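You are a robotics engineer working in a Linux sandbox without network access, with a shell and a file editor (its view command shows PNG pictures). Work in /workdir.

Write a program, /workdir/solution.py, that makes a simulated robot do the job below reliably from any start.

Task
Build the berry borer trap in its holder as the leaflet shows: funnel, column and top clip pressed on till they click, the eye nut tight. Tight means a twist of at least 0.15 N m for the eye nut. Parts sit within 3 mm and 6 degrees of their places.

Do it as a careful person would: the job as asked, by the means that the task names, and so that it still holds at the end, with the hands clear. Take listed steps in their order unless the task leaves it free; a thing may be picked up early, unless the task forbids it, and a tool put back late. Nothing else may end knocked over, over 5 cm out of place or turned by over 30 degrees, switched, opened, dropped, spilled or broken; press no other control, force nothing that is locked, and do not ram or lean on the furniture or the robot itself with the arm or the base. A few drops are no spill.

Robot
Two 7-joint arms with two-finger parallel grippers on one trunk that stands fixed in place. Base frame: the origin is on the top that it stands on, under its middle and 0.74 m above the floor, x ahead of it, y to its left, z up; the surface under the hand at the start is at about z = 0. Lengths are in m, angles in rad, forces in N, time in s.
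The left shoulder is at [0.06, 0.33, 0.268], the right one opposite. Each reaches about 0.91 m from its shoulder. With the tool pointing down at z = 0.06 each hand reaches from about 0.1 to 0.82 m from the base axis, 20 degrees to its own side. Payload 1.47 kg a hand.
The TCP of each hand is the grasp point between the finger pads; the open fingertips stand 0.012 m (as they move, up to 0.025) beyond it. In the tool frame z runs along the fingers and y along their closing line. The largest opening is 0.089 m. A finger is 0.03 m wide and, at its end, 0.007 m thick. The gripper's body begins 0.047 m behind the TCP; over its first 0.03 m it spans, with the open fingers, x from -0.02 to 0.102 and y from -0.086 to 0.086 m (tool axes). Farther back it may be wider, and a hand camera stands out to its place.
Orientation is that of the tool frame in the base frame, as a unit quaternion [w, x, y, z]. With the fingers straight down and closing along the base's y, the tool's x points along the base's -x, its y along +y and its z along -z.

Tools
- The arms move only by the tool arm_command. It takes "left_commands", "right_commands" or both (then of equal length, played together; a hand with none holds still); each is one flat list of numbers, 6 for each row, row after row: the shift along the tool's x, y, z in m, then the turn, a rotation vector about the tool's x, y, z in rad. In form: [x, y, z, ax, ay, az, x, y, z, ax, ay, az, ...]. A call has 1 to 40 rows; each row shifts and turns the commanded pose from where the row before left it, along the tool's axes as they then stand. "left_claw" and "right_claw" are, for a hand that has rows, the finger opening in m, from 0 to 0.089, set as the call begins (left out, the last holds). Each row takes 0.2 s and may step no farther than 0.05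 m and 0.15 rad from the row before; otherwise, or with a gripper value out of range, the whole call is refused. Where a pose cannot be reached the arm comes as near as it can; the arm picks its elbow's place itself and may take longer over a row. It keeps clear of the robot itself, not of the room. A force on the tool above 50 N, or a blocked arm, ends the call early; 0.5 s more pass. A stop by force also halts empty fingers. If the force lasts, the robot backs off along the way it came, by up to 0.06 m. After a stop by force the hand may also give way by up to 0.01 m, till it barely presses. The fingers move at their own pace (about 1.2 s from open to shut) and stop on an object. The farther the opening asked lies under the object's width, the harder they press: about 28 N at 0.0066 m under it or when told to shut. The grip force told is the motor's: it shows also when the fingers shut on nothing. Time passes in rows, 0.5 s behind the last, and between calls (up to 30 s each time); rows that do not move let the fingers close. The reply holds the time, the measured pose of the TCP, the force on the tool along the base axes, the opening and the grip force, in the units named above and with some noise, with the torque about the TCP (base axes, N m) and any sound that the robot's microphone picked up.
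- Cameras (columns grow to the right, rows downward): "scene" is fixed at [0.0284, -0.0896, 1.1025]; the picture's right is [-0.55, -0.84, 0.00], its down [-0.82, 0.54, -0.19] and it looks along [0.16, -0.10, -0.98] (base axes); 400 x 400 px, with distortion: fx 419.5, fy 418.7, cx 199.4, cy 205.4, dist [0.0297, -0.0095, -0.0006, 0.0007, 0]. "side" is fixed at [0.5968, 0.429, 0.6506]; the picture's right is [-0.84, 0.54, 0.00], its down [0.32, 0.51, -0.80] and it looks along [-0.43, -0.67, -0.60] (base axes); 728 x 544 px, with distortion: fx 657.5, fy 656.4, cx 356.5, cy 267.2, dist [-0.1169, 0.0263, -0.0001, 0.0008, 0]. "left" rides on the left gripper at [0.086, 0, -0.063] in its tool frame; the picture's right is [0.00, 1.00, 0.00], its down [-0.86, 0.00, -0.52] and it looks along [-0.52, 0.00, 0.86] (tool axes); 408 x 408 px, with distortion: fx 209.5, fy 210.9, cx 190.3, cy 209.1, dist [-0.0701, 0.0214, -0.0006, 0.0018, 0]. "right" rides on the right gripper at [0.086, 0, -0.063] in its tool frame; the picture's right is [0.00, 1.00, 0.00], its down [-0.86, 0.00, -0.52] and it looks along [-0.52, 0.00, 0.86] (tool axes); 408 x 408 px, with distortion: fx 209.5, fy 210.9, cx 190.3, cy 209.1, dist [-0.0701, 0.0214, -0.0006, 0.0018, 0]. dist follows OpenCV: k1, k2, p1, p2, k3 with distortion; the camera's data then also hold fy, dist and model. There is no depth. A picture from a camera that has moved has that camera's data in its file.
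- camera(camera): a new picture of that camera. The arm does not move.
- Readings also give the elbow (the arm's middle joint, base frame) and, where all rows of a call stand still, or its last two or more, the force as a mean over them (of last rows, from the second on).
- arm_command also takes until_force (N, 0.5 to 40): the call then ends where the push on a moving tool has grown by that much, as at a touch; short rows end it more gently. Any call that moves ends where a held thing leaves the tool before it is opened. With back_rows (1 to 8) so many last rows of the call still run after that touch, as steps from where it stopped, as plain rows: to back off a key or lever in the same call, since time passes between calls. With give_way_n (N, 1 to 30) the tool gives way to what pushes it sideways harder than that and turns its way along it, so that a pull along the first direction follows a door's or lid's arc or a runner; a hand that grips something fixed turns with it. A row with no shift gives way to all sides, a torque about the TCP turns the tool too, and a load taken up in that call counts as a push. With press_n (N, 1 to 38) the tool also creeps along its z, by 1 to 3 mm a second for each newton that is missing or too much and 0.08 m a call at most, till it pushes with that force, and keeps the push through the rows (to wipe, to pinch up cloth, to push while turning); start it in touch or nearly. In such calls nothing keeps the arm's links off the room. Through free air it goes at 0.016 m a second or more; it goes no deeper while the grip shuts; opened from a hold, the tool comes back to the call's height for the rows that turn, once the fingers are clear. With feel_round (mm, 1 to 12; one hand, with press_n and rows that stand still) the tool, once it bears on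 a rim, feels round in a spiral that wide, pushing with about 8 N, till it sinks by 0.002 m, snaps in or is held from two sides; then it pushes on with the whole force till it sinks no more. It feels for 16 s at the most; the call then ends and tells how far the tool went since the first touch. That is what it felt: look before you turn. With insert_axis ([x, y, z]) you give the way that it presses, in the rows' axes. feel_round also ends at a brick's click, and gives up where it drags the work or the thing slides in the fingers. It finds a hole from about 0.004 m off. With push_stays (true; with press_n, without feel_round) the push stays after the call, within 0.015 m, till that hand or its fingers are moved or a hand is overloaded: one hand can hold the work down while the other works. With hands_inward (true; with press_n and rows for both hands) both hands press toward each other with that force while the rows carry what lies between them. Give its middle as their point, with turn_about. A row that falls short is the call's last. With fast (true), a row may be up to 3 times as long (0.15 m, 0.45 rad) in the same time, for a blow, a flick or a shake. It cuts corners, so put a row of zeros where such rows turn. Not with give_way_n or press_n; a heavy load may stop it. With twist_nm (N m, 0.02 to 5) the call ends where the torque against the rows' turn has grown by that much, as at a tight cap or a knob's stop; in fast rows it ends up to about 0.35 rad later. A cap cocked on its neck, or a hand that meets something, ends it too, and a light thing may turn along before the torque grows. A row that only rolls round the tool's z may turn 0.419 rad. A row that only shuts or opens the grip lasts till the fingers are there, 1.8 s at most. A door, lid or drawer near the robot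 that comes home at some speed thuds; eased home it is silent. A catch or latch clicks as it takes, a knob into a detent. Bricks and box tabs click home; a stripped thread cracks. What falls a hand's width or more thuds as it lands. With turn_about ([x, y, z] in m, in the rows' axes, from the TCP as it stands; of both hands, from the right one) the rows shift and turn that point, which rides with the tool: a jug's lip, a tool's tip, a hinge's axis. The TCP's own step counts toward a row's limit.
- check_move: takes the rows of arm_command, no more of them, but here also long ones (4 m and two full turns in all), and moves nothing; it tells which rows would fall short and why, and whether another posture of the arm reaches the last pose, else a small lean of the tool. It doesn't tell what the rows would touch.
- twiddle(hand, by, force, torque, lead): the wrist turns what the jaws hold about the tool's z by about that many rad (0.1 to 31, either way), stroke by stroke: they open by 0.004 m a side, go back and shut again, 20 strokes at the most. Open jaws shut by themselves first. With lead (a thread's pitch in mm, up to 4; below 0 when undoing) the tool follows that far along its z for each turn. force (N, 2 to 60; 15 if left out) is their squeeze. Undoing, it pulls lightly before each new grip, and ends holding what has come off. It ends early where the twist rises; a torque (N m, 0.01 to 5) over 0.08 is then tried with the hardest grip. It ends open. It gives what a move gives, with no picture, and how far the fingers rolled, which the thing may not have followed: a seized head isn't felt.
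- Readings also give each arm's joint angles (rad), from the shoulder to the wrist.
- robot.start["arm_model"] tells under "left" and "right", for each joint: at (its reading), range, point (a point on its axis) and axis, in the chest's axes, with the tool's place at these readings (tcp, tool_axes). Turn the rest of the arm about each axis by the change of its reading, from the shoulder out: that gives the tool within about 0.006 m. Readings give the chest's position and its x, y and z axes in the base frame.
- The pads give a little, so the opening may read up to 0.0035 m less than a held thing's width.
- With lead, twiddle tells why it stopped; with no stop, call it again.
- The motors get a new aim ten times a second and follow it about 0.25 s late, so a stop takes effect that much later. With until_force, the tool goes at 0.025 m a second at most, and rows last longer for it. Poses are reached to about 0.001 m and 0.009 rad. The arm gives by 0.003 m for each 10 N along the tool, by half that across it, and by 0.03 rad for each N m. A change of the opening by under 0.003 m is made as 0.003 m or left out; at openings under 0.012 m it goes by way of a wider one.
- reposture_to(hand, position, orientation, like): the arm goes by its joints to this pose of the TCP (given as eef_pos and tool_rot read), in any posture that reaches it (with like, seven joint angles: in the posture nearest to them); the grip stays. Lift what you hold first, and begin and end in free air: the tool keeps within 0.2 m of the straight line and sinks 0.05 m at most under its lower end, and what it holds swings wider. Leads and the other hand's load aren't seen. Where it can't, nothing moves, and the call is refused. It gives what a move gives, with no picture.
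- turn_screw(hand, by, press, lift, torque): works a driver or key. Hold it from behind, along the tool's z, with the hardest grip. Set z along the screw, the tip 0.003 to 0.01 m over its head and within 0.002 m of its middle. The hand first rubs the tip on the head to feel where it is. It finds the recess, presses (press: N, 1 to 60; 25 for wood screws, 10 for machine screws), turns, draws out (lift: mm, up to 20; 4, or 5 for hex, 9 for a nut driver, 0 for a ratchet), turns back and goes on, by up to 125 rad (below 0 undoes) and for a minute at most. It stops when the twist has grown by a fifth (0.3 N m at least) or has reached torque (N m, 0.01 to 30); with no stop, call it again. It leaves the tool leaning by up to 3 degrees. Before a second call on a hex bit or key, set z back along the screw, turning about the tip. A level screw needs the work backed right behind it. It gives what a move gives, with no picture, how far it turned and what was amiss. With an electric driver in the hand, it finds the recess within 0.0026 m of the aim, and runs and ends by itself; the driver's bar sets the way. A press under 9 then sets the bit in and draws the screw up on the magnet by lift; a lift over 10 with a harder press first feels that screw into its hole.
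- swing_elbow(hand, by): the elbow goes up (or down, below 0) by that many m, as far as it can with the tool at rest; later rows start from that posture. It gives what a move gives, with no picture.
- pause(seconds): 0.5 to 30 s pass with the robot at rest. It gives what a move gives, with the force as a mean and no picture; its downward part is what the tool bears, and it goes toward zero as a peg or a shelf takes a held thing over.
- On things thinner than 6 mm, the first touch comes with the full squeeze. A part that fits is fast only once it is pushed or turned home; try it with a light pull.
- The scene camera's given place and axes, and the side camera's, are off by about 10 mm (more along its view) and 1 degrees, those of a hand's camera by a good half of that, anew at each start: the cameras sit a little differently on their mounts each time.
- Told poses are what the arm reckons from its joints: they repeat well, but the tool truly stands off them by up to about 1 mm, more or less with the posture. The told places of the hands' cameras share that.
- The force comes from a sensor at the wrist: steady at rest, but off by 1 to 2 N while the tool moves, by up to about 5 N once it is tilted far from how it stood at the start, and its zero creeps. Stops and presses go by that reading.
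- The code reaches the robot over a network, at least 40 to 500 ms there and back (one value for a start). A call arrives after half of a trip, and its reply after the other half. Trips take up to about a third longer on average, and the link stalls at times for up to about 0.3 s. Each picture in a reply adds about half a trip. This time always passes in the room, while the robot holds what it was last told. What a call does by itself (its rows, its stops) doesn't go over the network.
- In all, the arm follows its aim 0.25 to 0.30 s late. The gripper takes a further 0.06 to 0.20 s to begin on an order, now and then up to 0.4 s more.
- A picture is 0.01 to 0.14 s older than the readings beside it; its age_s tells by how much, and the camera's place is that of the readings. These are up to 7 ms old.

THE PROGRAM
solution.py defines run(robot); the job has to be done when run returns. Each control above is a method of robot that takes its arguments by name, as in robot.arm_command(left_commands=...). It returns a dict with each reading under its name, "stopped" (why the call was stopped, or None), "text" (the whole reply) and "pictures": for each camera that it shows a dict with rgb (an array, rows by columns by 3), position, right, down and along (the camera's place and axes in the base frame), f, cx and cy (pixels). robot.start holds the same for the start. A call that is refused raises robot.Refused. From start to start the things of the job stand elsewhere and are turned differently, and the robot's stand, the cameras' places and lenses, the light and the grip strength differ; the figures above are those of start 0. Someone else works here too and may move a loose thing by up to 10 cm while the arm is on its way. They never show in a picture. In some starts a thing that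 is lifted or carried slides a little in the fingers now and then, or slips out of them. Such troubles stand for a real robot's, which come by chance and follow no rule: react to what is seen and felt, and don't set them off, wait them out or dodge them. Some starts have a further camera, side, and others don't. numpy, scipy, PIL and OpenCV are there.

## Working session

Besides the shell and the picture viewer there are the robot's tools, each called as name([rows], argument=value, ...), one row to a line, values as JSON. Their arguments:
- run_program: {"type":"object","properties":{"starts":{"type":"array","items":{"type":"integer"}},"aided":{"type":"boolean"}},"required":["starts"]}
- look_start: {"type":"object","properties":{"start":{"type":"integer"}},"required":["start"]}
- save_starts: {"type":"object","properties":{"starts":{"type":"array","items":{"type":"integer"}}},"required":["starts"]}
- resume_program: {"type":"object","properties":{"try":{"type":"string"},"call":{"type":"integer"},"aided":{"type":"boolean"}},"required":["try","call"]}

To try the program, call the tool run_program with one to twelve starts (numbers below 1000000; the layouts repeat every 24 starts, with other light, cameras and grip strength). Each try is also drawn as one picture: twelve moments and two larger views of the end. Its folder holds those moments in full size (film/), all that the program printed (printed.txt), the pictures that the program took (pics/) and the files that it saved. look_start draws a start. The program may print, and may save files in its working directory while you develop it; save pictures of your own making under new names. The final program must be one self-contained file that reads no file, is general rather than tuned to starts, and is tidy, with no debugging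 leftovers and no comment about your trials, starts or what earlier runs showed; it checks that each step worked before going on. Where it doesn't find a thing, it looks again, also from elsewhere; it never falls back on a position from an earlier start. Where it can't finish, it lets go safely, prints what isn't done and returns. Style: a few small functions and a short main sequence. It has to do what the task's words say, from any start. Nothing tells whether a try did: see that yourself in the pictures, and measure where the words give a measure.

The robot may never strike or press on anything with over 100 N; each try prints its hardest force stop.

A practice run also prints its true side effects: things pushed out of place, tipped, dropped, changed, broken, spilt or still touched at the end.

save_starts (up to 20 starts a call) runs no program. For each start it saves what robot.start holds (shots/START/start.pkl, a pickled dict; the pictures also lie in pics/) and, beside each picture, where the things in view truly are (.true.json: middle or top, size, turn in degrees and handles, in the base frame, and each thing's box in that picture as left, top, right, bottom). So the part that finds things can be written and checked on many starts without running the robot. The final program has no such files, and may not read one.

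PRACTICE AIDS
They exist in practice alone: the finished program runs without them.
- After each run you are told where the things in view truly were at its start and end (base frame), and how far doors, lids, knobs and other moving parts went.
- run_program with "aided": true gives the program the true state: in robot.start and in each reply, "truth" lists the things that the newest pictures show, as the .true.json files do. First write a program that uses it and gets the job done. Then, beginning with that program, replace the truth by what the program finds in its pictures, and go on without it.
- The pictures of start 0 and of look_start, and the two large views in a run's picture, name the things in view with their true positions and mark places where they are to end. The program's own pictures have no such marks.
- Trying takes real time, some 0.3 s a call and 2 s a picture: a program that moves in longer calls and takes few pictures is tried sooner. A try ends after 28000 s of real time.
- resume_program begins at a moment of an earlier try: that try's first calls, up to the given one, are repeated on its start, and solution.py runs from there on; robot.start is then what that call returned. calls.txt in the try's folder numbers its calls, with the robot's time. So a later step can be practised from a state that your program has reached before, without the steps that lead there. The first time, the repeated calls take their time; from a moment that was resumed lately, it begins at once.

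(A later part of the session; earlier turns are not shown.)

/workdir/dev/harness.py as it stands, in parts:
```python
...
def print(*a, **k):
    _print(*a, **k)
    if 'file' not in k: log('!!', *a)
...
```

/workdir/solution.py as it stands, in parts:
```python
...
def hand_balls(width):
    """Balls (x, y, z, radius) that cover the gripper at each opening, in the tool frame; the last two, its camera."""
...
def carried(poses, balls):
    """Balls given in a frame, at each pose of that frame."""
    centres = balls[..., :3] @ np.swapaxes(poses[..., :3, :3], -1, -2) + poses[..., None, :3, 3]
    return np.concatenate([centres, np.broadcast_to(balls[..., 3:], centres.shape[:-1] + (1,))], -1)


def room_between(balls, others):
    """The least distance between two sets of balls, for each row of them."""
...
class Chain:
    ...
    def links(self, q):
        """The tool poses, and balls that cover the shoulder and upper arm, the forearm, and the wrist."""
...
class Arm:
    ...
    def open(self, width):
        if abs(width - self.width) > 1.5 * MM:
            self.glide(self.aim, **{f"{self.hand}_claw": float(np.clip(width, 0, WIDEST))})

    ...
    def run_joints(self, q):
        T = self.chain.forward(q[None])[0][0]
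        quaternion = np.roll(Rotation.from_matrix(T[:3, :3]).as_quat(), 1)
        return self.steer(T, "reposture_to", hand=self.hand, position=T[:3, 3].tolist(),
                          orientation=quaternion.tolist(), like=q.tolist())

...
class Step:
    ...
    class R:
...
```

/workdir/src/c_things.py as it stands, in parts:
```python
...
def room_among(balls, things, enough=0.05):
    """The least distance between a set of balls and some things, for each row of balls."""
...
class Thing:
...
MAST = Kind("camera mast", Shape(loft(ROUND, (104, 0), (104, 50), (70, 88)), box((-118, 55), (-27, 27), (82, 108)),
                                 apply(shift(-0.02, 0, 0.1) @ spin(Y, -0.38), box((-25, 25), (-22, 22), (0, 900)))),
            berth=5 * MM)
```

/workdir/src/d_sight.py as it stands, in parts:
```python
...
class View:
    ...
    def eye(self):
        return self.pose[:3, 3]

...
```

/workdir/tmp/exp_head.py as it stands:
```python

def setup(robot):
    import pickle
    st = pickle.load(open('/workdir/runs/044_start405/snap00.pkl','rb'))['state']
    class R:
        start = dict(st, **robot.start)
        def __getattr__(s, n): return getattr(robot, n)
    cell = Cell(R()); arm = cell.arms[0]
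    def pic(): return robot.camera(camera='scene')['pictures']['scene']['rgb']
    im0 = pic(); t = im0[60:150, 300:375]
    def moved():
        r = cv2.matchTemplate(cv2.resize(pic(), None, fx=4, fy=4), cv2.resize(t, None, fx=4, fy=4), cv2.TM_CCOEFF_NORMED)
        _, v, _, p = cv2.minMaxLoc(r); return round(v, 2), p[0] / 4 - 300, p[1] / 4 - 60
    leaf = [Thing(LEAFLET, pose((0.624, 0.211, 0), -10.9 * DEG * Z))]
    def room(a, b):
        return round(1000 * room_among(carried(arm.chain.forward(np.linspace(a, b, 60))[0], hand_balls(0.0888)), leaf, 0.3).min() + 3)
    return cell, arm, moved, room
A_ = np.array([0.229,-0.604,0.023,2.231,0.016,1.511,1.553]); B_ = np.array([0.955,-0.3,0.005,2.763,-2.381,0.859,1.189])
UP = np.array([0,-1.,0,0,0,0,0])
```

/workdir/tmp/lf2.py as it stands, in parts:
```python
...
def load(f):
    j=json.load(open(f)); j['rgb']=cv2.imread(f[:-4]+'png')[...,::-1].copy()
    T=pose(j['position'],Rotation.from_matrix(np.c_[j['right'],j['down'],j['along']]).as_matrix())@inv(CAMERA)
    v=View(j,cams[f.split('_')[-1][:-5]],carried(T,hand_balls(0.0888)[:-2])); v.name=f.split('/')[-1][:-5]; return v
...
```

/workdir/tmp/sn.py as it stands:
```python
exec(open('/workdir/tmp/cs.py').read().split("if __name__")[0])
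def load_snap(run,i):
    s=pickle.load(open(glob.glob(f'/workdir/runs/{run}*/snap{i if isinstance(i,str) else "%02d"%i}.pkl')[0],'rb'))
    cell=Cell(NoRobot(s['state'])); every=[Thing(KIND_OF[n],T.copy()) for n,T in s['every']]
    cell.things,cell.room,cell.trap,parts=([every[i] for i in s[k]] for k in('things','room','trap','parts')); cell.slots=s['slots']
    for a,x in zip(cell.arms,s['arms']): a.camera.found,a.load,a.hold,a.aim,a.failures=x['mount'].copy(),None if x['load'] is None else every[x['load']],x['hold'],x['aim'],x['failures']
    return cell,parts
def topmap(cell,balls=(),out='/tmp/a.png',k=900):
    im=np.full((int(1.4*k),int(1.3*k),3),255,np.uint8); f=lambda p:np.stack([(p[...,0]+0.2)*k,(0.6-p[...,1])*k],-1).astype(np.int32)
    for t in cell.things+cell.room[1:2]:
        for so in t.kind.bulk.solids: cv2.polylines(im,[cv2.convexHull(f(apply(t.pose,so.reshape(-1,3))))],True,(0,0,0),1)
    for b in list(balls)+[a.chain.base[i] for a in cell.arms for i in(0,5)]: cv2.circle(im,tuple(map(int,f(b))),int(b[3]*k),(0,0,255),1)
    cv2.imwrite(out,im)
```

resume_program(try="043_start405", call=77)

```text
start 405: the program ran to its end; ended at 208 s after 37 calls; force stops 0; side effects: bt strainer is still touched; picture: runs/050_start405/film.png
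truly, at the start (base frame, m): catch jar middle [0.404, -0.216, 0.031], turned 92.0 degrees; lift strainer middle [0.215, -0.078, 0.039], turned 106.0 degrees; trap vane middle [0.71, -0.064, 0.04], turned -3.0 degrees; trap vane middle [0.712, -0.028, 0.04], turned -3.0 degrees; trap vane middle [0.714, 0.008, 0.04], turned -3.0 degrees; trap vane middle [0.716, 0.044, 0.04], turned -3.0 degrees; lure vial middle [0.38, -0.043, 0.026], turned 167.0 degrees; rain roof middle [0.868, -0.231, 0.016], turned -103.0 degrees; trap funnel middle [0.265, 0.169, 0.038], turned 79.0 degrees; slotted column middle [0.7, -0.186, 0.018], turned -20.0 degrees; top clip middle [0.42, -0.141, 0.029], turned -92.0 degrees; eye nut middle [0.049, -0.192, 0.008], turned 8.0 degrees; leaflet middle [0.624, 0.211, 0.133], turned -11.0 degrees
truly, at the end (base frame, m): catch jar middle [0.496, -0.042, 0.039], turned 87.0 degrees; lift strainer middle [0.494, -0.041, 0.151], turned 87.0 degrees; trap vane middle [0.71, -0.064, 0.04], turned -3.0 degrees; trap vane middle [0.712, -0.028, 0.04], turned -3.0 degrees; trap vane middle [0.714, 0.008, 0.04], turned -3.0 degrees; trap vane middle [0.716, 0.044, 0.04], turned -3.0 degrees; lure vial middle [0.38, -0.043, 0.026], turned 167.0 degrees; rain roof middle [0.868, -0.231, 0.016], turned -103.0 degrees; trap funnel middle [0.265, 0.169, 0.038], turned 79.0 degrees; slotted column middle [0.7, -0.186, 0.018], turned -20.0 degrees; top clip middle [0.42, -0.141, 0.029], turned -92.0 degrees; eye nut middle [0.049, -0.192, 0.008], turned 8.0 degrees; leaflet middle [0.624, 0.211, 0.133], turned -11.0 degrees
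0.12 70 1.3 forth (1.0, 0.0, 0.0)
0.12 70 back (1.0, 0.0, 0.0)
0.08 55 3.7 forth (1.0, 0.0, 0.0)
0.08 55 back (1.0, 0.0, 0.0)
0.05 43 2.6 forth (1.0, 0.0, 0.0)
0.05 43 back (1.0, 0.0, 0.0)
0.03 36 3.5 forth (1.0, 0.0, 0.0)
0.03 36 back (1.0, 0.0, 0.0)
0.015 31 3.6 forth (1.0, 0.0, 0.0)
0.015 31 back (1.0, 0.0, 0.0)
0.0 27 3.6 forth (1.0, 0.0, 0.0)
0.0 27 back (1.0, 0.0, 0.0)
```

```bash
cd /workdir && cat src/[a-y]_*.py tmp/exp_head.py > solution.py && cat >> solution.py <<'E'
def run(robot):
    cell, arm, moved, room = setup(robot)
    def go(q, tag):
        t = cell.state['clock']; s = arm.run_joints(q); dt = round(cell.state['clock'] - t, 1)
        notes = [l for l in cell.state['text'].splitlines() if not l.startswith(('left_', 'right_', 'chest', 'clock'))]
        print(tag, dt, s, (arm.posture - q).round(2), moved(), notes)
    go(B_, 'b')
    for d in (0.0, 0.12, 0.05):
        go(A_ + d * UP, f'a{d}'); go(B_ + d * UP, f'b{d}')
E
```

```text
(no output)
```

resume_program(try="043_start405", call=77)

```text
start 405: the program ran to its end; ended at 186 s after 15 calls; force stops 0; side effects: bt strainer is still touched; picture: runs/051_start405/film.png
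truly, at the start (base frame, m): catch jar middle [0.404, -0.216, 0.031], turned 92.0 degrees; lift strainer middle [0.215, -0.078, 0.039], turned 106.0 degrees; trap vane middle [0.71, -0.064, 0.04], turned -3.0 degrees; trap vane middle [0.712, -0.028, 0.04], turned -3.0 degrees; trap vane middle [0.714, 0.008, 0.04], turned -3.0 degrees; trap vane middle [0.716, 0.044, 0.04], turned -3.0 degrees; lure vial middle [0.38, -0.043, 0.026], turned 167.0 degrees; rain roof middle [0.868, -0.231, 0.016], turned -103.0 degrees; trap funnel middle [0.265, 0.169, 0.038], turned 79.0 degrees; slotted column middle [0.7, -0.186, 0.018], turned -20.0 degrees; top clip middle [0.42, -0.141, 0.029], turned -92.0 degrees; eye nut middle [0.049, -0.192, 0.008], turned 8.0 degrees; leaflet middle [0.624, 0.211, 0.133], turned -11.0 degrees
truly, at the end (base frame, m): catch jar middle [0.496, -0.042, 0.039], turned 87.0 degrees; lift strainer middle [0.494, -0.041, 0.151], turned 87.0 degrees; trap vane middle [0.71, -0.064, 0.04], turned -3.0 degrees; trap vane middle [0.712, -0.028, 0.04], turned -3.0 degrees; trap vane middle [0.714, 0.008, 0.04], turned -3.0 degrees; trap vane middle [0.716, 0.044, 0.04], turned -3.0 degrees; lure vial middle [0.38, -0.043, 0.026], turned 167.0 degrees; rain roof middle [0.868, -0.231, 0.016], turned -103.0 degrees; trap funnel middle [0.265, 0.169, 0.038], turned 79.0 degrees; slotted column middle [0.7, -0.186, 0.018], turned -20.0 degrees; top clip middle [0.42, -0.141, 0.029], turned -92.0 degrees; eye nut middle [0.049, -0.192, 0.008], turned 8.0 degrees; leaflet middle [0.624, 0.211, 0.133], turned -11.0 degrees
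b 3.8 None [-0.03  0.    0.03  0.   -0.   -0.    0.01] (1.0, 0.0, 0.0) []
a0.0 4.0 None [-0.03  0.    0.02 -0.    0.01  0.   -0.01] (1.0, 0.0, 0.0) []
b0.0 4.6 None [-0.02 -0.    0.02 -0.   -0.   -0.01  0.  ] (1.0, 0.0, 0.0) []
a0.12 4.0 None [-0.01  0.    0.01 -0.    0.01  0.   -0.  ] (1.0, 0.0, 0.0) []
b0.12 4.0 None [-0.02 -0.    0.02 -0.    0.   -0.01  0.  ] (1.0, 0.0, 0.0) []
a0.05 4.0 None [-0.03  0.    0.02 -0.    0.01  0.   -0.01] (1.0, 0.0, 0.0) []
b0.05 4.0 None [-0.03  0.    0.02 -0.   -0.   -0.01  0.01] (1.0, 0.0, 0.0) []
```

```bash
cd /workdir && cat runs/050_start405/calls.txt | tail -37 | tr '\n' ';'; echo; cat runs/047_start405/calls.txt | tail -3; ls runs/047_start405/film runs/047_start405/pics | tail -20
```

```text
78 157.8 s camera;79 159.0 s reposture_to;80 160.3 s reposture_to;81 160.5 s camera;82 160.9 s camera;83 163.1 s reposture_to;84 163.2 s camera;85 164.5 s reposture_to;86 168.2 s reposture_to;87 168.3 s camera;88 168.7 s camera;89 171.5 s reposture_to;90 171.7 s camera;91 173.0 s reposture_to;92 175.6 s reposture_to;93 175.8 s camera;94 176.1 s camera;95 180.1 s reposture_to;96 180.2 s camera;97 181.4 s reposture_to;98 184.9 s reposture_to;99 185.1 s camera;100 185.5 s camera;101 189.3 s reposture_to;102 189.4 s camera;103 190.6 s reposture_to;104 194.2 s reposture_to;105 194.3 s camera;106 194.7 s camera;107 198.5 s reposture_to;108 198.7 s camera;109 199.8 s reposture_to;110 203.4 s reposture_to;111 203.5 s camera;112 203.9 s camera;113 207.9 s reposture_to;114 208.1 s camera;
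76 155.0 s reposture_to
77 157.7 s reposture_to
78 161.6 s reposture_to
runs/047_start405/film:
00_152s.png
01_152s.png
02_152s.png
03_162s.png
04_162s.png
05_162s.png
06_162s.png
07_162s.png
08_162s.png
09_162s.png
10_162s.png
11_162s.pngls: cannot access 'runs/047_start405/pics': No such file or directory
```

```bash
cd /workdir && cat src/[a-y]_*.py tmp/exp_head.py > solution.py && cat >> solution.py <<'E'
def run(robot):
    cell, arm, moved, room = setup(robot)
    def go(q, tag):
        t = cell.state['clock']; s = arm.run_joints(q); dt = round(cell.state['clock'] - t, 1)
        notes = [l for l in cell.state['text'].splitlines() if not l.startswith(('left_', 'right_', 'chest', 'clock'))]
        print(tag, dt, s, (arm.posture - q).round(2), notes)
    for d in (0.12, 0.08, 0.05):
        go(A_ + d * UP, f'a{d}'); go(B_ + d * UP, f'b{d}'); moved(); print(moved()); go(A_ + d * UP, f'a{d}'); moved()
E
```

```text
(no output)
```

resume_program(try="043_start405", call=77)

```text
start 405: the program ran to its end; ended at 179 s after 19 calls; force stops 0; side effects: bt strainer is still touched; picture: runs/052_start405/film.png
truly, at the start (base frame, m): catch jar middle [0.404, -0.216, 0.031], turned 92.0 degrees; lift strainer middle [0.215, -0.078, 0.039], turned 106.0 degrees; trap vane middle [0.71, -0.064, 0.04], turned -3.0 degrees; trap vane middle [0.712, -0.028, 0.04], turned -3.0 degrees; trap vane middle [0.714, 0.008, 0.04], turned -3.0 degrees; trap vane middle [0.716, 0.044, 0.04], turned -3.0 degrees; lure vial middle [0.38, -0.043, 0.026], turned 167.0 degrees; rain roof middle [0.868, -0.231, 0.016], turned -103.0 degrees; trap funnel middle [0.265, 0.169, 0.038], turned 79.0 degrees; slotted column middle [0.7, -0.186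, 0.018], turned -20.0 degrees; top clip middle [0.42, -0.141, 0.029], turned -92.0 degrees; eye nut middle [0.049, -0.192, 0.008], turned 8.0 degrees; leaflet middle [0.624, 0.211, 0.133], turned -11.0 degrees
truly, at the end (base frame, m): catch jar middle [0.496, -0.042, 0.039], turned 87.0 degrees; lift strainer middle [0.494, -0.042, 0.151], turned 87.0 degrees; trap vane middle [0.71, -0.064, 0.04], turned -3.0 degrees; trap vane middle [0.712, -0.028, 0.04], turned -3.0 degrees; trap vane middle [0.714, 0.008, 0.04], turned -3.0 degrees; trap vane middle [0.716, 0.044, 0.04], turned -3.0 degrees; lure vial middle [0.38, -0.043, 0.026], turned 167.0 degrees; rain roof middle [0.868, -0.231, 0.016], turned -103.0 degrees; trap funnel middle [0.265, 0.169, 0.038], turned 79.0 degrees; slotted column middle [0.7, -0.186, 0.018], turned -20.0 degrees; top clip middle [0.42, -0.141, 0.029], turned -92.0 degrees; eye nut middle [0.049, -0.192, 0.008], turned 8.0 degrees; leaflet middle [0.624, 0.211, 0.133], turned -11.0 degrees
a0.12 1.3 None [-0.01 -0.    0.01  0.    0.    0.    0.  ] []
b0.12 1.3 stopped (left hand): the arm was blocked (forearm on something outside); the commanded pose is now the measured one [-0.7  -0.3   0.03 -0.5   2.3   0.6   0.38] ['the left forearm leant on something, up to 54 N', 'hardest press of base, trunk or arm so far: 53 N', 'stops so far: 1', 'stopped (left hand): the arm was blocked (forearm on something outside); the commanded pose is now the measured one']
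(1.0, 0.0, 0.0)
a0.12 1.9 stopped (left hand): the arm was blocked (forearm on something outside); the commanded pose is now the measured one [ 0.02  0.01  0.02  0.03 -0.08 -0.04  0.02] ['the left forearm leant on something, up to 54 N', 'hardest press of base, trunk or arm so far: 53 N', 'stops so far: 2', 'stopped (left hand): the arm was blocked (forearm on something outside); the commanded pose is now the measured one']
a0.08 1.4 None [-0.   -0.    0.01 -0.    0.    0.   -0.  ] ['the left forearm leant on something, up to 28 N', 'hardest press of base, trunk or arm so far: 53 N', 'stops so far: 2']
b0.08 3.6 None [-0.02  0.    0.03  0.    0.    0.    0.01] ['hardest press of base, trunk or arm so far: 53 N', 'stops so far: 2']
(1.0, 0.0, 0.0)
a0.08 3.4 stopped (left hand): the arm was blocked (forearm on something outside); the commanded pose is now the measured one [ 0.38  0.01  0.08  0.21 -0.85 -0.29 -0.11] ['the left forearm leant on something, up to 57 N', 'hardest press of base, trunk or arm so far: 53 N', 'stops so far: 3', 'stopped (left hand): the arm was blocked (forearm on something outside); the commanded pose is now the measured one']
a0.05 1.5 stopped (left hand): the arm was blocked (forearm on something outside); the commanded pose is now the measured one [ 0.38 -0.02  0.08  0.2  -0.82 -0.27 -0.1 ] ['the left forearm leant on something, up to 42 N', 'hardest press of base, trunk or arm so far: 53 N', 'stops so far: 4', 'stopped (left hand): the arm was blocked (forearm on something outside); the commanded pose is now the measured one']
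b0.05 2.6 None [-0.02 -0.    0.02  0.   -0.   -0.01  0.  ] ['the left forearm leant on something, up to 11 N', 'hardest press of base, trunk or arm so far: 53 N', 'stops so far: 4']
(1.0, 0.0, 0.0)
a0.05 4.3 None [-0.03  0.    0.02 -0.    0.01  0.   -0.01] ['hardest press of base, trunk or arm so far: 53 N', 'stops so far: 4']
```

```bash
cd /workdir && cp old/solution_043.py solution.py && ls tmp | tr '\n' ' ' && cat > tmp/lg2.py <<'E'
exec(open('/workdir/tmp/sn.py').read())
import json
rows=[]
for f in sorted(glob.glob('runs/04[124]_*/legs.txt')+glob.glob('runs/035_*/legs.txt')):
    run=f.split('/')[1]
    try: cell,parts=load_snap(run,0)
    except Exception: continue
    own=[]
    for l in open(f):
        d=json.loads(l); i=d['hand']=='right'; arm=cell.arms[i]; o=arm.other
        a=np.array(d[d['hand']]); b=np.array(d.get('got',d['like'])); q=np.linspace(a,b,40)
        T,u,fo,w=arm.chain.links(q); h=carried(T,hand_balls(d['w'][i]))
        To,uo,foo,wo=o.chain.links(np.array(d[o.hand])[None]); ho=carried(To,hand_balls(d['w'][1-i]))[0]
        lo=np.vstack([uo[0],foo[0],wo[0],o.chain.base]); ls=np.concatenate([u,fo,w],1)
        r=[room_between(h,ho),room_between(h,lo),room_between(ls,ho),room_between(ls,lo),room_between(np.concatenate([h,w],1),arm.chain.base),room_between(np.concatenate([h,w],1),u)]
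        dq=np.abs(a-b).max()
        own.append(dict(run=run,d=d,dq=dq,ex=d['dt']-1.15*dq if 'dt' in d else np.nan,r=[x.min() for x in r],rend=[min(x[0],x[-1]) for x in r]))
    base=np.nanmedian([x['ex'] for x in own])
    for x in own: x['ex']-=base
    rows+=own
pickle.dump(rows,open('/tmp/legs.pkl','wb'))
ex=np.array([x['ex'] for x in rows]); R=np.array([x['r'] for x in rows])*1000
print(len(rows),np.isnan(ex).sum(),np.nanpercentile(ex,[1,10,50,75,90,95,99]).round(2))
for j,n in enumerate(['hand-hand','hand-links','links-hand','links-links','own base','own upper']):
    print(n)
    for lo,hi in zip([-99,0,10,20,30,40,50,60,80],[0,10,20,30,40,50,60,80,999]):
        m=(R[:,j]>=lo)&(R[:,j]<hi)
        if m.any(): print('  ',lo,m.sum(),'refused',np.isnan(ex[m]).sum(),'>0.3: %.2f >0.6: %.2f >1: %.2f'%tuple((ex[m]>t).mean() for t in(0.3,0.6,1)))
cell,parts=load_snap('044',1); arm=cell.arms[0]; o=arm.other
q=np.linspace([0.229,-0.604,0.023,2.231,0.016,1.511,1.553],[0.955,-0.3,0.005,2.763,-2.381,0.859,1.189],16)
T,u,fo,w=arm.chain.links(q); h=carried(T,hand_balls(0.0888)); To,uo,foo,wo=o.chain.links(np.array([[0.592,0.197,-0.007,1.887,0.003,1.059,2.201]])); ho=carried(To,hand_balls(0.012))[0]
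lo=np.vstack([uo[0],foo[0],wo[0],o.chain.base]); ls=np.concatenate([u,fo,w],1)
print((1000*np.array([room_between(h,ho),room_between(h,lo),room_between(ls,ho),room_between(ls,lo),room_between(np.concatenate([h,w],1),arm.chain.base),room_between(np.concatenate([h,w],1),u)])).round())
E
export OMP_NUM_THREADS=1 OPENBLAS_NUM_THREADS=1; python3 tmp/lg2.py
```

```text
a.png alt.py b.png b0.pkl base.py base2.py bundle.py c.png col.py cs.py dropbench.py e.py e1.py ed.py ev.sh exp_head.py fc.py h2.py hobench.py hold.py j1.py j2.py j3.py leaf.py leafset.py legs2.py legs3.py legs4.py legs5.py legs6.py legs7.py legs8.py lf.py lf2.py lf3.py lf4.py lg.py light.py m.py mockall.sh mont.py pan.py pano.py pano141.py post.py r120.py r120b.py r136.py redo.py scene_a.png scene_b.png sheet.py sn.py sum.sh sv.py t.py t1.py t2.py t3.py t4.py t5.py t6.py t7.py t8.py tr.sh truth0.pkl x_cock.py x_corner.py 4701 129 [-0.24 -0.14  0.    0.19  0.68  0.77  1.27]
hand-hand
   0 8 refused 1 >0.3: 0.25 >0.6: 0.25 >1: 0.00
   10 141 refused 5 >0.3: 0.23 >0.6: 0.11 >1: 0.04
   20 256 refused 0 >0.3: 0.24 >0.6: 0.14 >1: 0.03
   30 291 refused 5 >0.3: 0.28 >0.6: 0.19 >1: 0.05
   40 391 refused 9 >0.3: 0.20 >0.6: 0.14 >1: 0.03
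   50 337 refused 1 >0.3: 0.19 >0.6: 0.13 >1: 0.02
   60 280 refused 6 >0.3: 0.15 >0.6: 0.11 >1: 0.01
   80 2988 refused 102 >0.3: 0.18 >0.6: 0.12 >1: 0.02
hand-links
   10 8 refused 0 >0.3: 0.50 >0.6: 0.50 >1: 0.12
   20 50 refused 13 >0.3: 0.20 >0.6: 0.16 >1: 0.02
   30 77 refused 3 >0.3: 0.19 >0.6: 0.10 >1: 0.03
   40 99 refused 0 >0.3: 0.21 >0.6: 0.13 >1: 0.02
   50 120 refused 3 >0.3: 0.17 >0.6: 0.11 >1: 0.03
   60 364 refused 7 >0.3: 0.21 >0.6: 0.16 >1: 0.04
   80 3983 refused 103 >0.3: 0.19 >0.6: 0.12 >1: 0.02
links-hand
   0 30 refused 26 >0.3: 0.10 >0.6: 0.10 >1: 0.07
   10 29 refused 22 >0.3: 0.07 >0.6: 0.03 >1: 0.03
   20 20 refused 9 >0.3: 0.15 >0.6: 0.10 >1: 0.00
   30 48 refused 8 >0.3: 0.17 >0.6: 0.12 >1: 0.04
   40 43 refused 2 >0.3: 0.30 >0.6: 0.21 >1: 0.07
   50 46 refused 0 >0.3: 0.26 >0.6: 0.15 >1: 0.04
   60 212 refused 2 >0.3: 0.25 >0.6: 0.14 >1: 0.02
   80 4273 refused 60 >0.3: 0.19 >0.6: 0.13 >1: 0.02
links-links
   -99 1 refused 0 >0.3: 1.00 >0.6: 1.00 >1: 0.00
   0 14 refused 4 >0.3: 0.14 >0.6: 0.07 >1: 0.00
   10 65 refused 4 >0.3: 0.29 >0.6: 0.18 >1: 0.02
   20 101 refused 10 >0.3: 0.28 >0.6: 0.20 >1: 0.07
   30 160 refused 50 >0.3: 0.18 >0.6: 0.14 >1: 0.06
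   40 121 refused 6 >0.3: 0.16 >0.6: 0.12 >1: 0.02
   50 99 refused 8 >0.3: 0.19 >0.6: 0.12 >1: 0.03
   60 237 refused 5 >0.3: 0.16 >0.6: 0.13 >1: 0.01
   80 3903 refused 42 >0.3: 0.19 >0.6: 0.12 >1: 0.02
own base
   0 4 refused 4 >0.3: 0.00 >0.6: 0.00 >1: 0.00
   20 4 refused 0 >0.3: 0.25 >0.6: 0.25 >1: 0.00
   30 21 refused 2 >0.3: 0.00 >0.6: 0.00 >1: 0.00
   40 7 refused 0 >0.3: 0.14 >0.6: 0.00 >1: 0.00
   50 51 refused 2 >0.3: 0.22 >0.6: 0.10 >1: 0.04
   60 86 refused 1 >0.3: 0.13 >0.6: 0.08 >1: 0.03
   80 4528 refused 120 >0.3: 0.19 >0.6: 0.13 >1: 0.02
own upper
   0 4 refused 2 >0.3: 0.00 >0.6: 0.00 >1: 0.00
   10 19 refused 0 >0.3: 0.16 >0.6: 0.05 >1: 0.00
   20 12 refused 0 >0.3: 0.42 >0.6: 0.25 >1: 0.08
   30 30 refused 4 >0.3: 0.17 >0.6: 0.07 >1: 0.03
   40 42 refused 2 >0.3: 0.14 >0.6: 0.07 >1: 0.00
   50 49 refused 1 >0.3: 0.12 >0.6: 0.08 >1: 0.00
   60 202 refused 0 >0.3: 0.13 >0.6: 0.08 >1: 0.02
   80 4343 refused 120 >0.3: 0.20 >0.6: 0.13 >1: 0.02
[[228. 232. 227. 220. 211. 197. 180. 159. 136. 113.  92.  59.  35.  42.  40.  35.]
 [208. 217. 217. 211. 202. 191. 177. 161. 145. 124.  80.  44.  32.  55.  64.  81.]
 [286. 269. 251. 233. 215. 197. 180. 164. 150. 140. 135. 137. 143. 153. 168. 188.]
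 [229. 216. 202. 179. 157. 137. 120. 109. 105. 108. 112. 117. 127. 144. 165. 180.]
 [220. 218. 225. 238. 252. 260. 249. 237. 225. 213. 201. 189. 177. 164. 151. 138.]
 [177. 176. 173. 170. 167. 161. 154. 148. 141. 134. 127. 120. 113. 107. 100.  93.]]
```

```bash
cd /workdir && python3 - <<'E'
import pickle,numpy as np,collections
rows=pickle.load(open('/tmp/legs.pkl','rb'))
print(collections.Counter(x['d']['refused'][:230] for x in rows if 'refused' in x['d']))
seen=set()
for x in rows:
    if 'refused' in x['d']:
        k=(x['run'],)+tuple((np.array(x['rend'][:4])*100).round())
        if k in seen: continue
        seen.add(k); print(x['run'],(np.array(x['r'])*1000).astype(int),(np.array(x['rend'])*1000).astype(int),x['d']['refused'][-40:])
ok=np.array([x['rend'] for x in rows if 'refused' not in x['d']])*1000
print(np.sort(ok,0)[[0,3,10,30,100]].astype(int))
R=np.array([x['r'] for x in rows if 'refused' not in x['d']])*1000
for t in (20,30,40,50): print(t,((R<t)&(R<ok-5)).sum(0))
E
```

```text
Counter({'it found no way there; nothing moved': 129})
035_start144 [ 30 127 132 171   4  40] [ 30 134 132 171   4  40] it found no way there; nothing moved
035_start144 [ 76 145 130  90  62  51] [131 145 175  90  62  51] it found no way there; nothing moved
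035_start144 [ 38 190  16  84 197 137] [ 38 190  16  84 197 137] it found no way there; nothing moved
035_start144 [ 71 201  14  52 110  80] [ 71 201  14  52 110  80] it found no way there; nothing moved
035_start144 [ 71 201  29  84 110  80] [ 71 201  29  84 110  80] it found no way there; nothing moved
035_start160 [144  84 210 101 396 222] [190  84 210 101 396 222] it found no way there; nothing moved
035_start165 [244 278 196 233 489 270] [250 278 196 238 489 270] it found no way there; nothing moved
035_start165 [ 98 107 137 103 499 270] [113 107 142 103 499 270] it found no way there; nothing moved
035_start165 [204 237 196 229 499 270] [229 237 196 238 499 270] it found no way there; nothing moved
035_start165 [171 190 188 187 452 258] [173 190 196 187 452 258] it found no way there; nothing moved
035_start165 [161  29 178  42 130  96] [177  29 234  42 130  96] it found no way there; nothing moved
035_start165 [152  62 151  88 169 132] [164 152 181  88 169 132] it found no way there; nothing moved
035_start165 [133  50 153  88 186 136] [149 123 181  88 186 136] it found no way there; nothing moved
035_start165 [150  77 165  88 130  96] [178 152 181  88 130  96] it found no way there; nothing moved
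041_start142 [ 44  70 143 138 147 113] [ 73  70 158 143 147 113] it found no way there; nothing moved
041_start142 [ 30  64  81  82 185 123] [ 55  67 156 140 185 123] it found no way there; nothing moved
041_start142 [ 54  85  87  92 185 119] [ 55  85  87  93 185 119] it found no way there; nothing moved
041_start146 [176  80 199  63 482 254] [179  80 199  63 482 254] it found no way there; nothing moved
041_start146 [179 108 270 106 490 255] [179 112 271 106 490 255] it found no way there; nothing moved
041_start146 [175  89 203  63 490 255] [179  89 203  63 490 255] it found no way there; nothing moved
041_start146 [174  81 207  63 490 255] [179  81 207  63 490 255] it found no way there; nothing moved
041_start146 [179 142 322 200 462 255] [179 165 323 211 462 255] it found no way there; nothing moved
041_start146 [218 130 329 167 234 162] [218 130 329 167 234 162] it found no way there; nothing moved
041_start146 [212 142 308 198 234 162] [212 142 308 198 234 162] it found no way there; nothing moved
041_start146 [183 115 293 147 234 162] [183 115 293 147 234 162] it found no way there; nothing moved
041_start224 [ 11  55 125 169 229 156] [ 43 112 125 173 229 156] it found no way there; nothing moved
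041_start224 [290  23 234  22 246 163] [309  23 266  22 246 163] it found no way there; nothing moved
041_start224 [281  23 222  22 260 172] [281  23 222  22 260 172] it found no way there; nothing moved
041_start254 [279  36 388 112 199 132] [279  37 388 112 199 132] it found no way there; nothing moved
041_start268 [220 233 161 151 192 156] [245 234 169 158 192 156] it found no way there; nothing moved
041_start268 [146 171 107  67 168 108] [146 171 107  67 168 108] it found no way there; nothing moved
041_start268 [168 168 259 157  59  36] [168 181 259 167  59  36] it found no way there; nothing moved
041_start268 [186 150 249 171  59  36] [186 166 249 201  59  36] it found no way there; nothing moved
041_start276 [ 18  97  26  50 198 148] [ 18  97  28  79 198 148] it found no way there; nothing moved
041_start276 [ 18  97  29  53 198 148] [ 18  97  34  86 198 148] it found no way there; nothing moved
041_start276 [ 18  97  34  57 198 148] [ 18  97  41  89 198 148] it found no way there; nothing moved
041_start276 [378 514   0  31 317 195] [378 514   0  31 317 195] it found no way there; nothing moved
041_start276 [387 514   0  31 317 195] [387 514   0  31 317 195] it found no way there; nothing moved
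041_start276 [383 490   0  31 317 195] [387 490   0  31 317 195] it found no way there; nothing moved
041_start276 [369 482  15  30 319 192] [369 482  17  30 319 192] it found no way there; nothing moved
041_start282 [274  26 239  33 305 187] [277  26 292  33 305 187] it found no way there; nothing moved
041_start282 [264  26 221  44 330 197] [277  26 234  44 330 197] it found no way there; nothing moved
041_start282 [274  26 239  33 305 187] [313  26 292  33 305 187] it found no way there; nothing moved
041_start290 [218  32 176  82 428 240] [218  32 176  82 428 240] it found no way there; nothing moved
041_start302 [177 185  26   8 233 179] [177 185  26   8 233 179] it found no way there; nothing moved
041_start302 [177 185  20   4 233 179] [177 185  20   4 233 179] it found no way there; nothing moved
041_start302 [177 185  26  23 233 179] [177 185  26  23 233 179] it found no way there; nothing moved
041_start302 [219 226  26   8 259 184] [219 226  26   8 259 184] it found no way there; nothing moved
041_start302 [219 226  20   5 259 186] [219 226  20   5 259 186] it found no way there; nothing moved
041_start302 [219 226  26  23 259 186] [219 226  26  23 259 186] it found no way there; nothing moved
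041_start302 [124  81 258 214 219 176] [124  81 258 214 219 176] it found no way there; nothing moved
042_start152 [238  23 157  57 284 182] [238  23 157  57 284 182] it found no way there; nothing moved
042_start152 [ 43  53  49  51 355 200] [ 96  53  50  51 355 200] it found no way there; nothing moved
042_start153 [  6 115 103 116   2  36] [ 19 128 103 116   2  36] it found no way there; nothing moved
042_start153 [326  34 393  51 203 129] [326  34 393  51 203 129] it found no way there; nothing moved
042_start154 [ 45 120  31  26 139 106] [ 45 120  31  27 139 106] it found no way there; nothing moved
042_start154 [ 46  92  31  26 147 109] [ 46  92  31  26 158 109] it found no way there; nothing moved
042_start154 [ 46  92  30  19 158 109] [ 46  92  30  19 158 109] it found no way there; nothing moved
042_start154 [ 80  90  84  46 514 277] [ 80  90  97  46 514 277] it found no way there; nothing moved
042_start154 [ 69  73 129 133 514 277] [ 80  73 159 133 514 277] it found no way there; nothing moved
042_start154 [127  76 108  84 514 277] [213 103 159 123 514 277] it found no way there; nothing moved
042_start154 [159 101 126 119 468 264] [218 157 159 133 468 264] it found no way there; nothing moved
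042_start154 [186 105 116 121 507 275] [197 105 116 121 507 275] it found no way there; nothing moved
042_start154 [ 79  73 197 153 543 275] [ 79  73 197 153 543 275] it found no way there; nothing moved
042_start154 [187 111 119 125 507 275] [198 111 119 125 507 275] it found no way there; nothing moved
042_start157 [291  25 280  17 287 185] [316  25 298  17 287 185] it found no way there; nothing moved
042_start159 [120 164  40  24 214 170] [120 164  40  24 219 173] it found no way there; nothing moved
042_start161 [454 280 494 281 144  94] [454 280 494 281 144  94] it found no way there; nothing moved
042_start161 [443 292 486 264 144  94] [443 292 486 264 144  94] it found no way there; nothing moved
042_start161 [413 270 451 237 144  94] [413 270 451 237 144  94] it found no way there; nothing moved
042_start161 [148 119 162 180 160 107] [173 123 162 180 160 107] it found no way there; nothing moved
042_start161 [ 66 115  68  10  36   2] [ 66 115  68  10  36   2] it found no way there; nothing moved
042_start161 [42 92 68 10 36  2] [42 92 68 10 36  2] it found no way there; nothing moved
042_start162 [279  27 210  34 304 187] [312  27 294  34 304 187] it found no way there; nothing moved
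042_start162 [270  27 205  44 320 196] [285  27 236  44 320 196] it found no way there; nothing moved
042_start162 [306  27 262  34 304 187] [306  27 262  34 304 187] it found no way there; nothing moved
[[  1  16   0 -10  26   9]
 [  7  19   9   2  29  10]
 [ 13  22  24   9  32  14]
 [ 15  30  34  14  50  28]
 [ 19  43  54  24  67  51]]
20 [33  3  2  5  0  1]
30 [126  17   5  16   0   2]
40 [212  38  15  28   0   4]
50 [266  75  22  42   1   7]
```

```bash
cd /workdir && cat > tmp/lg3.py <<'E'
exec(open('/workdir/tmp/sn.py').read())
rows=pickle.load(open('/tmp/legs.pkl','rb')); cells={}
mast=[Thing(MAST,np.eye(4))]
out=[]
for x in rows:
    if x['run'] not in cells: cells[x['run']]=load_snap(x['run'],0)[0]
    cell=cells[x['run']]; d=x['d']; i=d['hand']=='right'; arm=cell.arms[i]; o=arm.other
    q=np.linspace(d[d['hand']],d['like'],20)
    T,u,fo,w=arm.chain.links(q); h=carried(T,hand_balls(d['w'][i]))
    To,uo,foo,wo=o.chain.links(np.array(d[o.hand])[None]); ho=carried(To,hand_balls(d['w'][1-i]))[0]
    lo=np.vstack([uo[0],foo[0],wo[0],o.chain.base]); ls=np.concatenate([u,fo,w],1)
    r=np.array([room_among(h,mast,0.2)+0.005,room_among(ls,mast,0.2)+0.005,room_between(h,fo[:,:3]),room_between(h,u),room_between(h,arm.chain.base),room_between(h,ho),room_between(h,lo),room_between(ls,ho),room_between(ls,lo)])
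    out.append((x['run'],'refused' in d,r[:,-1]*1000,r.min(1)*1000,r[:,0]*1000,q[-1]))
print('hand-mast links-mast hand-ownfore hand-ownupper hand-ownbase hh hl lh ll')
seen=set()
for run,ref,e,m,s,q in out:
    if ref and min(e[6:8])>42 and e[4]>20 and (k:=(run,)+tuple((e/15).round())) not in seen:
        seen.add(k); print(run[-3:],e.astype(int),q.round(1))
E=np.array([o[2] for o in out if not o[1]]); M=np.array([o[3] for o in out if not o[1]]); S=np.array([o[4] for o in out if not o[1]])
print(np.sort(E,0)[[0,3,10,30,100]].astype(int))
for t in (20,30,40,50): print(t,((M<t)&(M<np.minimum(E,S)-5)).sum(0))
E
export OMP_NUM_THREADS=1 OPENBLAS_NUM_THREADS=1; python3 tmp/lg3.py
```

```text
hand-mast links-mast hand-ownfore hand-ownupper hand-ownbase hh hl lh ll
144 [205 171  77 141 180 131 145 175  90] [ 0.9 -0.3  0.   2.2 -0.4  1.9  2.5]
160 [205 133 126 333 520 190  84 210 101] [ 1.2  0.5 -0.   1.1  0.   1.5 -1.4]
165 [205 184  91 288 489 250 278 272 259] [0.5 0.6 0.  0.8 0.1 1.9 0.6]
165 [205 166 147 392 630 113 107 142 103] [ 0.7  0.7  0.3  0.7 -0.2  1.3 -1. ]
165 [205 187  80 288 499 229 237 298 267] [ 0.4  0.6  0.1  0.7  0.1  2.  -0.9]
165 [205 175 103 288 452 173 190 198 187] [0.6 0.4 0.  1.2 0.2 1.8 0.7]
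165 [165 152 174 201 208 177 180 234 210] [ 1.  -0.4 -0.   2.7  2.3  0.4  0.5]
165 [182 154 176 260 262 164 159 183 157] [ 0.9 -0.1 -0.   2.6  2.5  0.5  0.4]
165 [182 148 173 257 268 149 123 183 147] [ 1.  -0.2  0.   2.5  2.4  0.4  0.5]
142 [ 46  18 173 251 261  73  70 214 158] [ 1.6 -0.2  0.   2.6 -1.4  0.9  0.9]
142 [ 64  15 168 245 260  55  85 172 166] [ 1.7 -0.2  0.   2.6 -1.6  1.1  0.9]
146 [205 125 135 339 506 191  80 199  63] [ 1.2  0.4 -0.   1.3  0.   1.4  1.2]
146 [205 135 117 312 491 255 112 271 106] [ 1.2  0.3 -0.   1.2  0.   1.6  1.2]
146 [205 125 122 329 523 193  89 203  63] [1.2 0.5 0.  1.1 0.  1.6 1.2]
146 [205 125 114 325 530 194  81 207  63] [1.2 0.5 0.  0.9 0.  1.7 1.2]
146 [205 158  90 280 462 370 188 402 211] [ 1.1  0.2 -0.1  1.1  0.   1.9  1. ]
146 [205 158 167 352 474 218 130 329 167] [ 1.1  0.  -0.   1.8  0.3  0.9 -0.6]
146 [205 157 156 349 491 212 142 308 198] [ 1.   0.2 -0.   1.6  0.5  1.1 -1.3]
146 [205 151 167 362 497 183 115 293 147] [ 1.1  0.1 -0.   1.7  0.3  0.9 -0.6]
224 [181 175 174 281 301  43 128 125 173] [ 0.8 -0.1 -0.   2.4  1.1  0.8  1.1]
268 [205 120  91 167 241 245 234 239 158] [ 1.3 -0.4  0.2  2.2 -0.8  2.   2.1]
268 [148 148 136 140 168 306 339 251 251] [ 1.2 -0.4  0.   2.7 -0.9  1.5  2.3]
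268 [150 134 130 161 187 265 290 222 206] [ 1.2 -0.3  0.1  2.5 -0.9  1.6  2.3]
268 [205 155 159 352 476 168 181 259 167] [ 1.1  0.2 -0.   1.6  0.1  1.1 -0.2]
268 [205 148 139 341 507 186 166 249 201] [ 1.   0.4 -0.   1.3  0.3  1.4 -1.4]
276 [205 205 153 346 455 444 566  42  93] [-0.6  0.5 -0.   1.6  0.3  1.2  1.1]
276 [205 205 165 347 441 421 544  42  85] [-0.6  0.4 -0.   1.8  0.3  1.   1.6]
276 [205 205 149 345 461 452 572  43  95] [-0.6  0.5 -0.   1.5  0.3  1.2  1.1]
302 [205 189  45 249 483 124  81 258 214] [ 0.4  0.6 -0.   0.8  1.2  2.3 -0.3]
152 [205 186 147 308 396 171 210 254 263] [ 0.7 -0.1 -0.   2.   1.1  1.4  1.3]
154 [205  94 142 392 636  80  90  97  46] [ 1.5  0.8 -0.3  0.5 -0.3  1.4  1.4]
154 [205 133 126 361 610  80  73 197 153] [ 1.1  0.7  0.1  0.4  0.3  1.6 -0.4]
154 [205 104  80 293 527 213 103 241 123] [ 1.4  0.5  0.   0.6 -0.1  2.   1.3]
154 [205 114  70 264 468 224 161 224 151] [ 1.4  0.4 -0.1  0.8  0.   2.1  0.5]
154 [205 162  73 285 539 455 451 408 354] [ 1.   0.5 -0.3  0.5 -0.6  2.   0.3]
154 [205 140 105 317 561 320 323 374 320] [ 1.2  0.4 -0.4  0.7  0.   1.8 -0.1]
154 [205 117  86 291 507 197 105 116 121] [ 1.3  0.8 -0.   0.7 -0.1  1.9 -0.3]
161 [189 151 177 259 272 454 280 494 281] [ 0.9 -0.3 -0.   2.6 -2.4  0.5 -1.4]
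161 [205 175 172 267 304 443 292 486 264] [ 0.8 -0.4  0.   2.5 -2.1  0.3 -1.8]
161 [205 173 178 298 351 413 270 451 237] [ 1.1 -0.4 -0.1  2.5 -2.4  0.9 -1.6]
161 [205 154 121 303 444 173 123 162 180] [ 1.   0.5 -0.   1.3  0.4  1.6 -2.3]
161 [205 112  69   2  36  74 115  68  10] [-1.5 -0.5 -0.   2.7  0.4  2.1  2.1]
[[16 16 -3  9 30 13 17  9  3]
 [19 24  1 13 33 14 21 16  9]
 [27 29 22 26 49 15 30 28 13]
 [38 43 38 47 61 17 39 39 18]
 [64 68 60 76 96 27 58 60 32]]
20 [ 1  0  0  1  0 30  3  2  5]
30 [  6   6   0   2   0 121  15   5  17]
40 [ 12  10   0   4   0 210  39  15  30]
50 [ 15  10   5   7   1 260  76  22  42]
```

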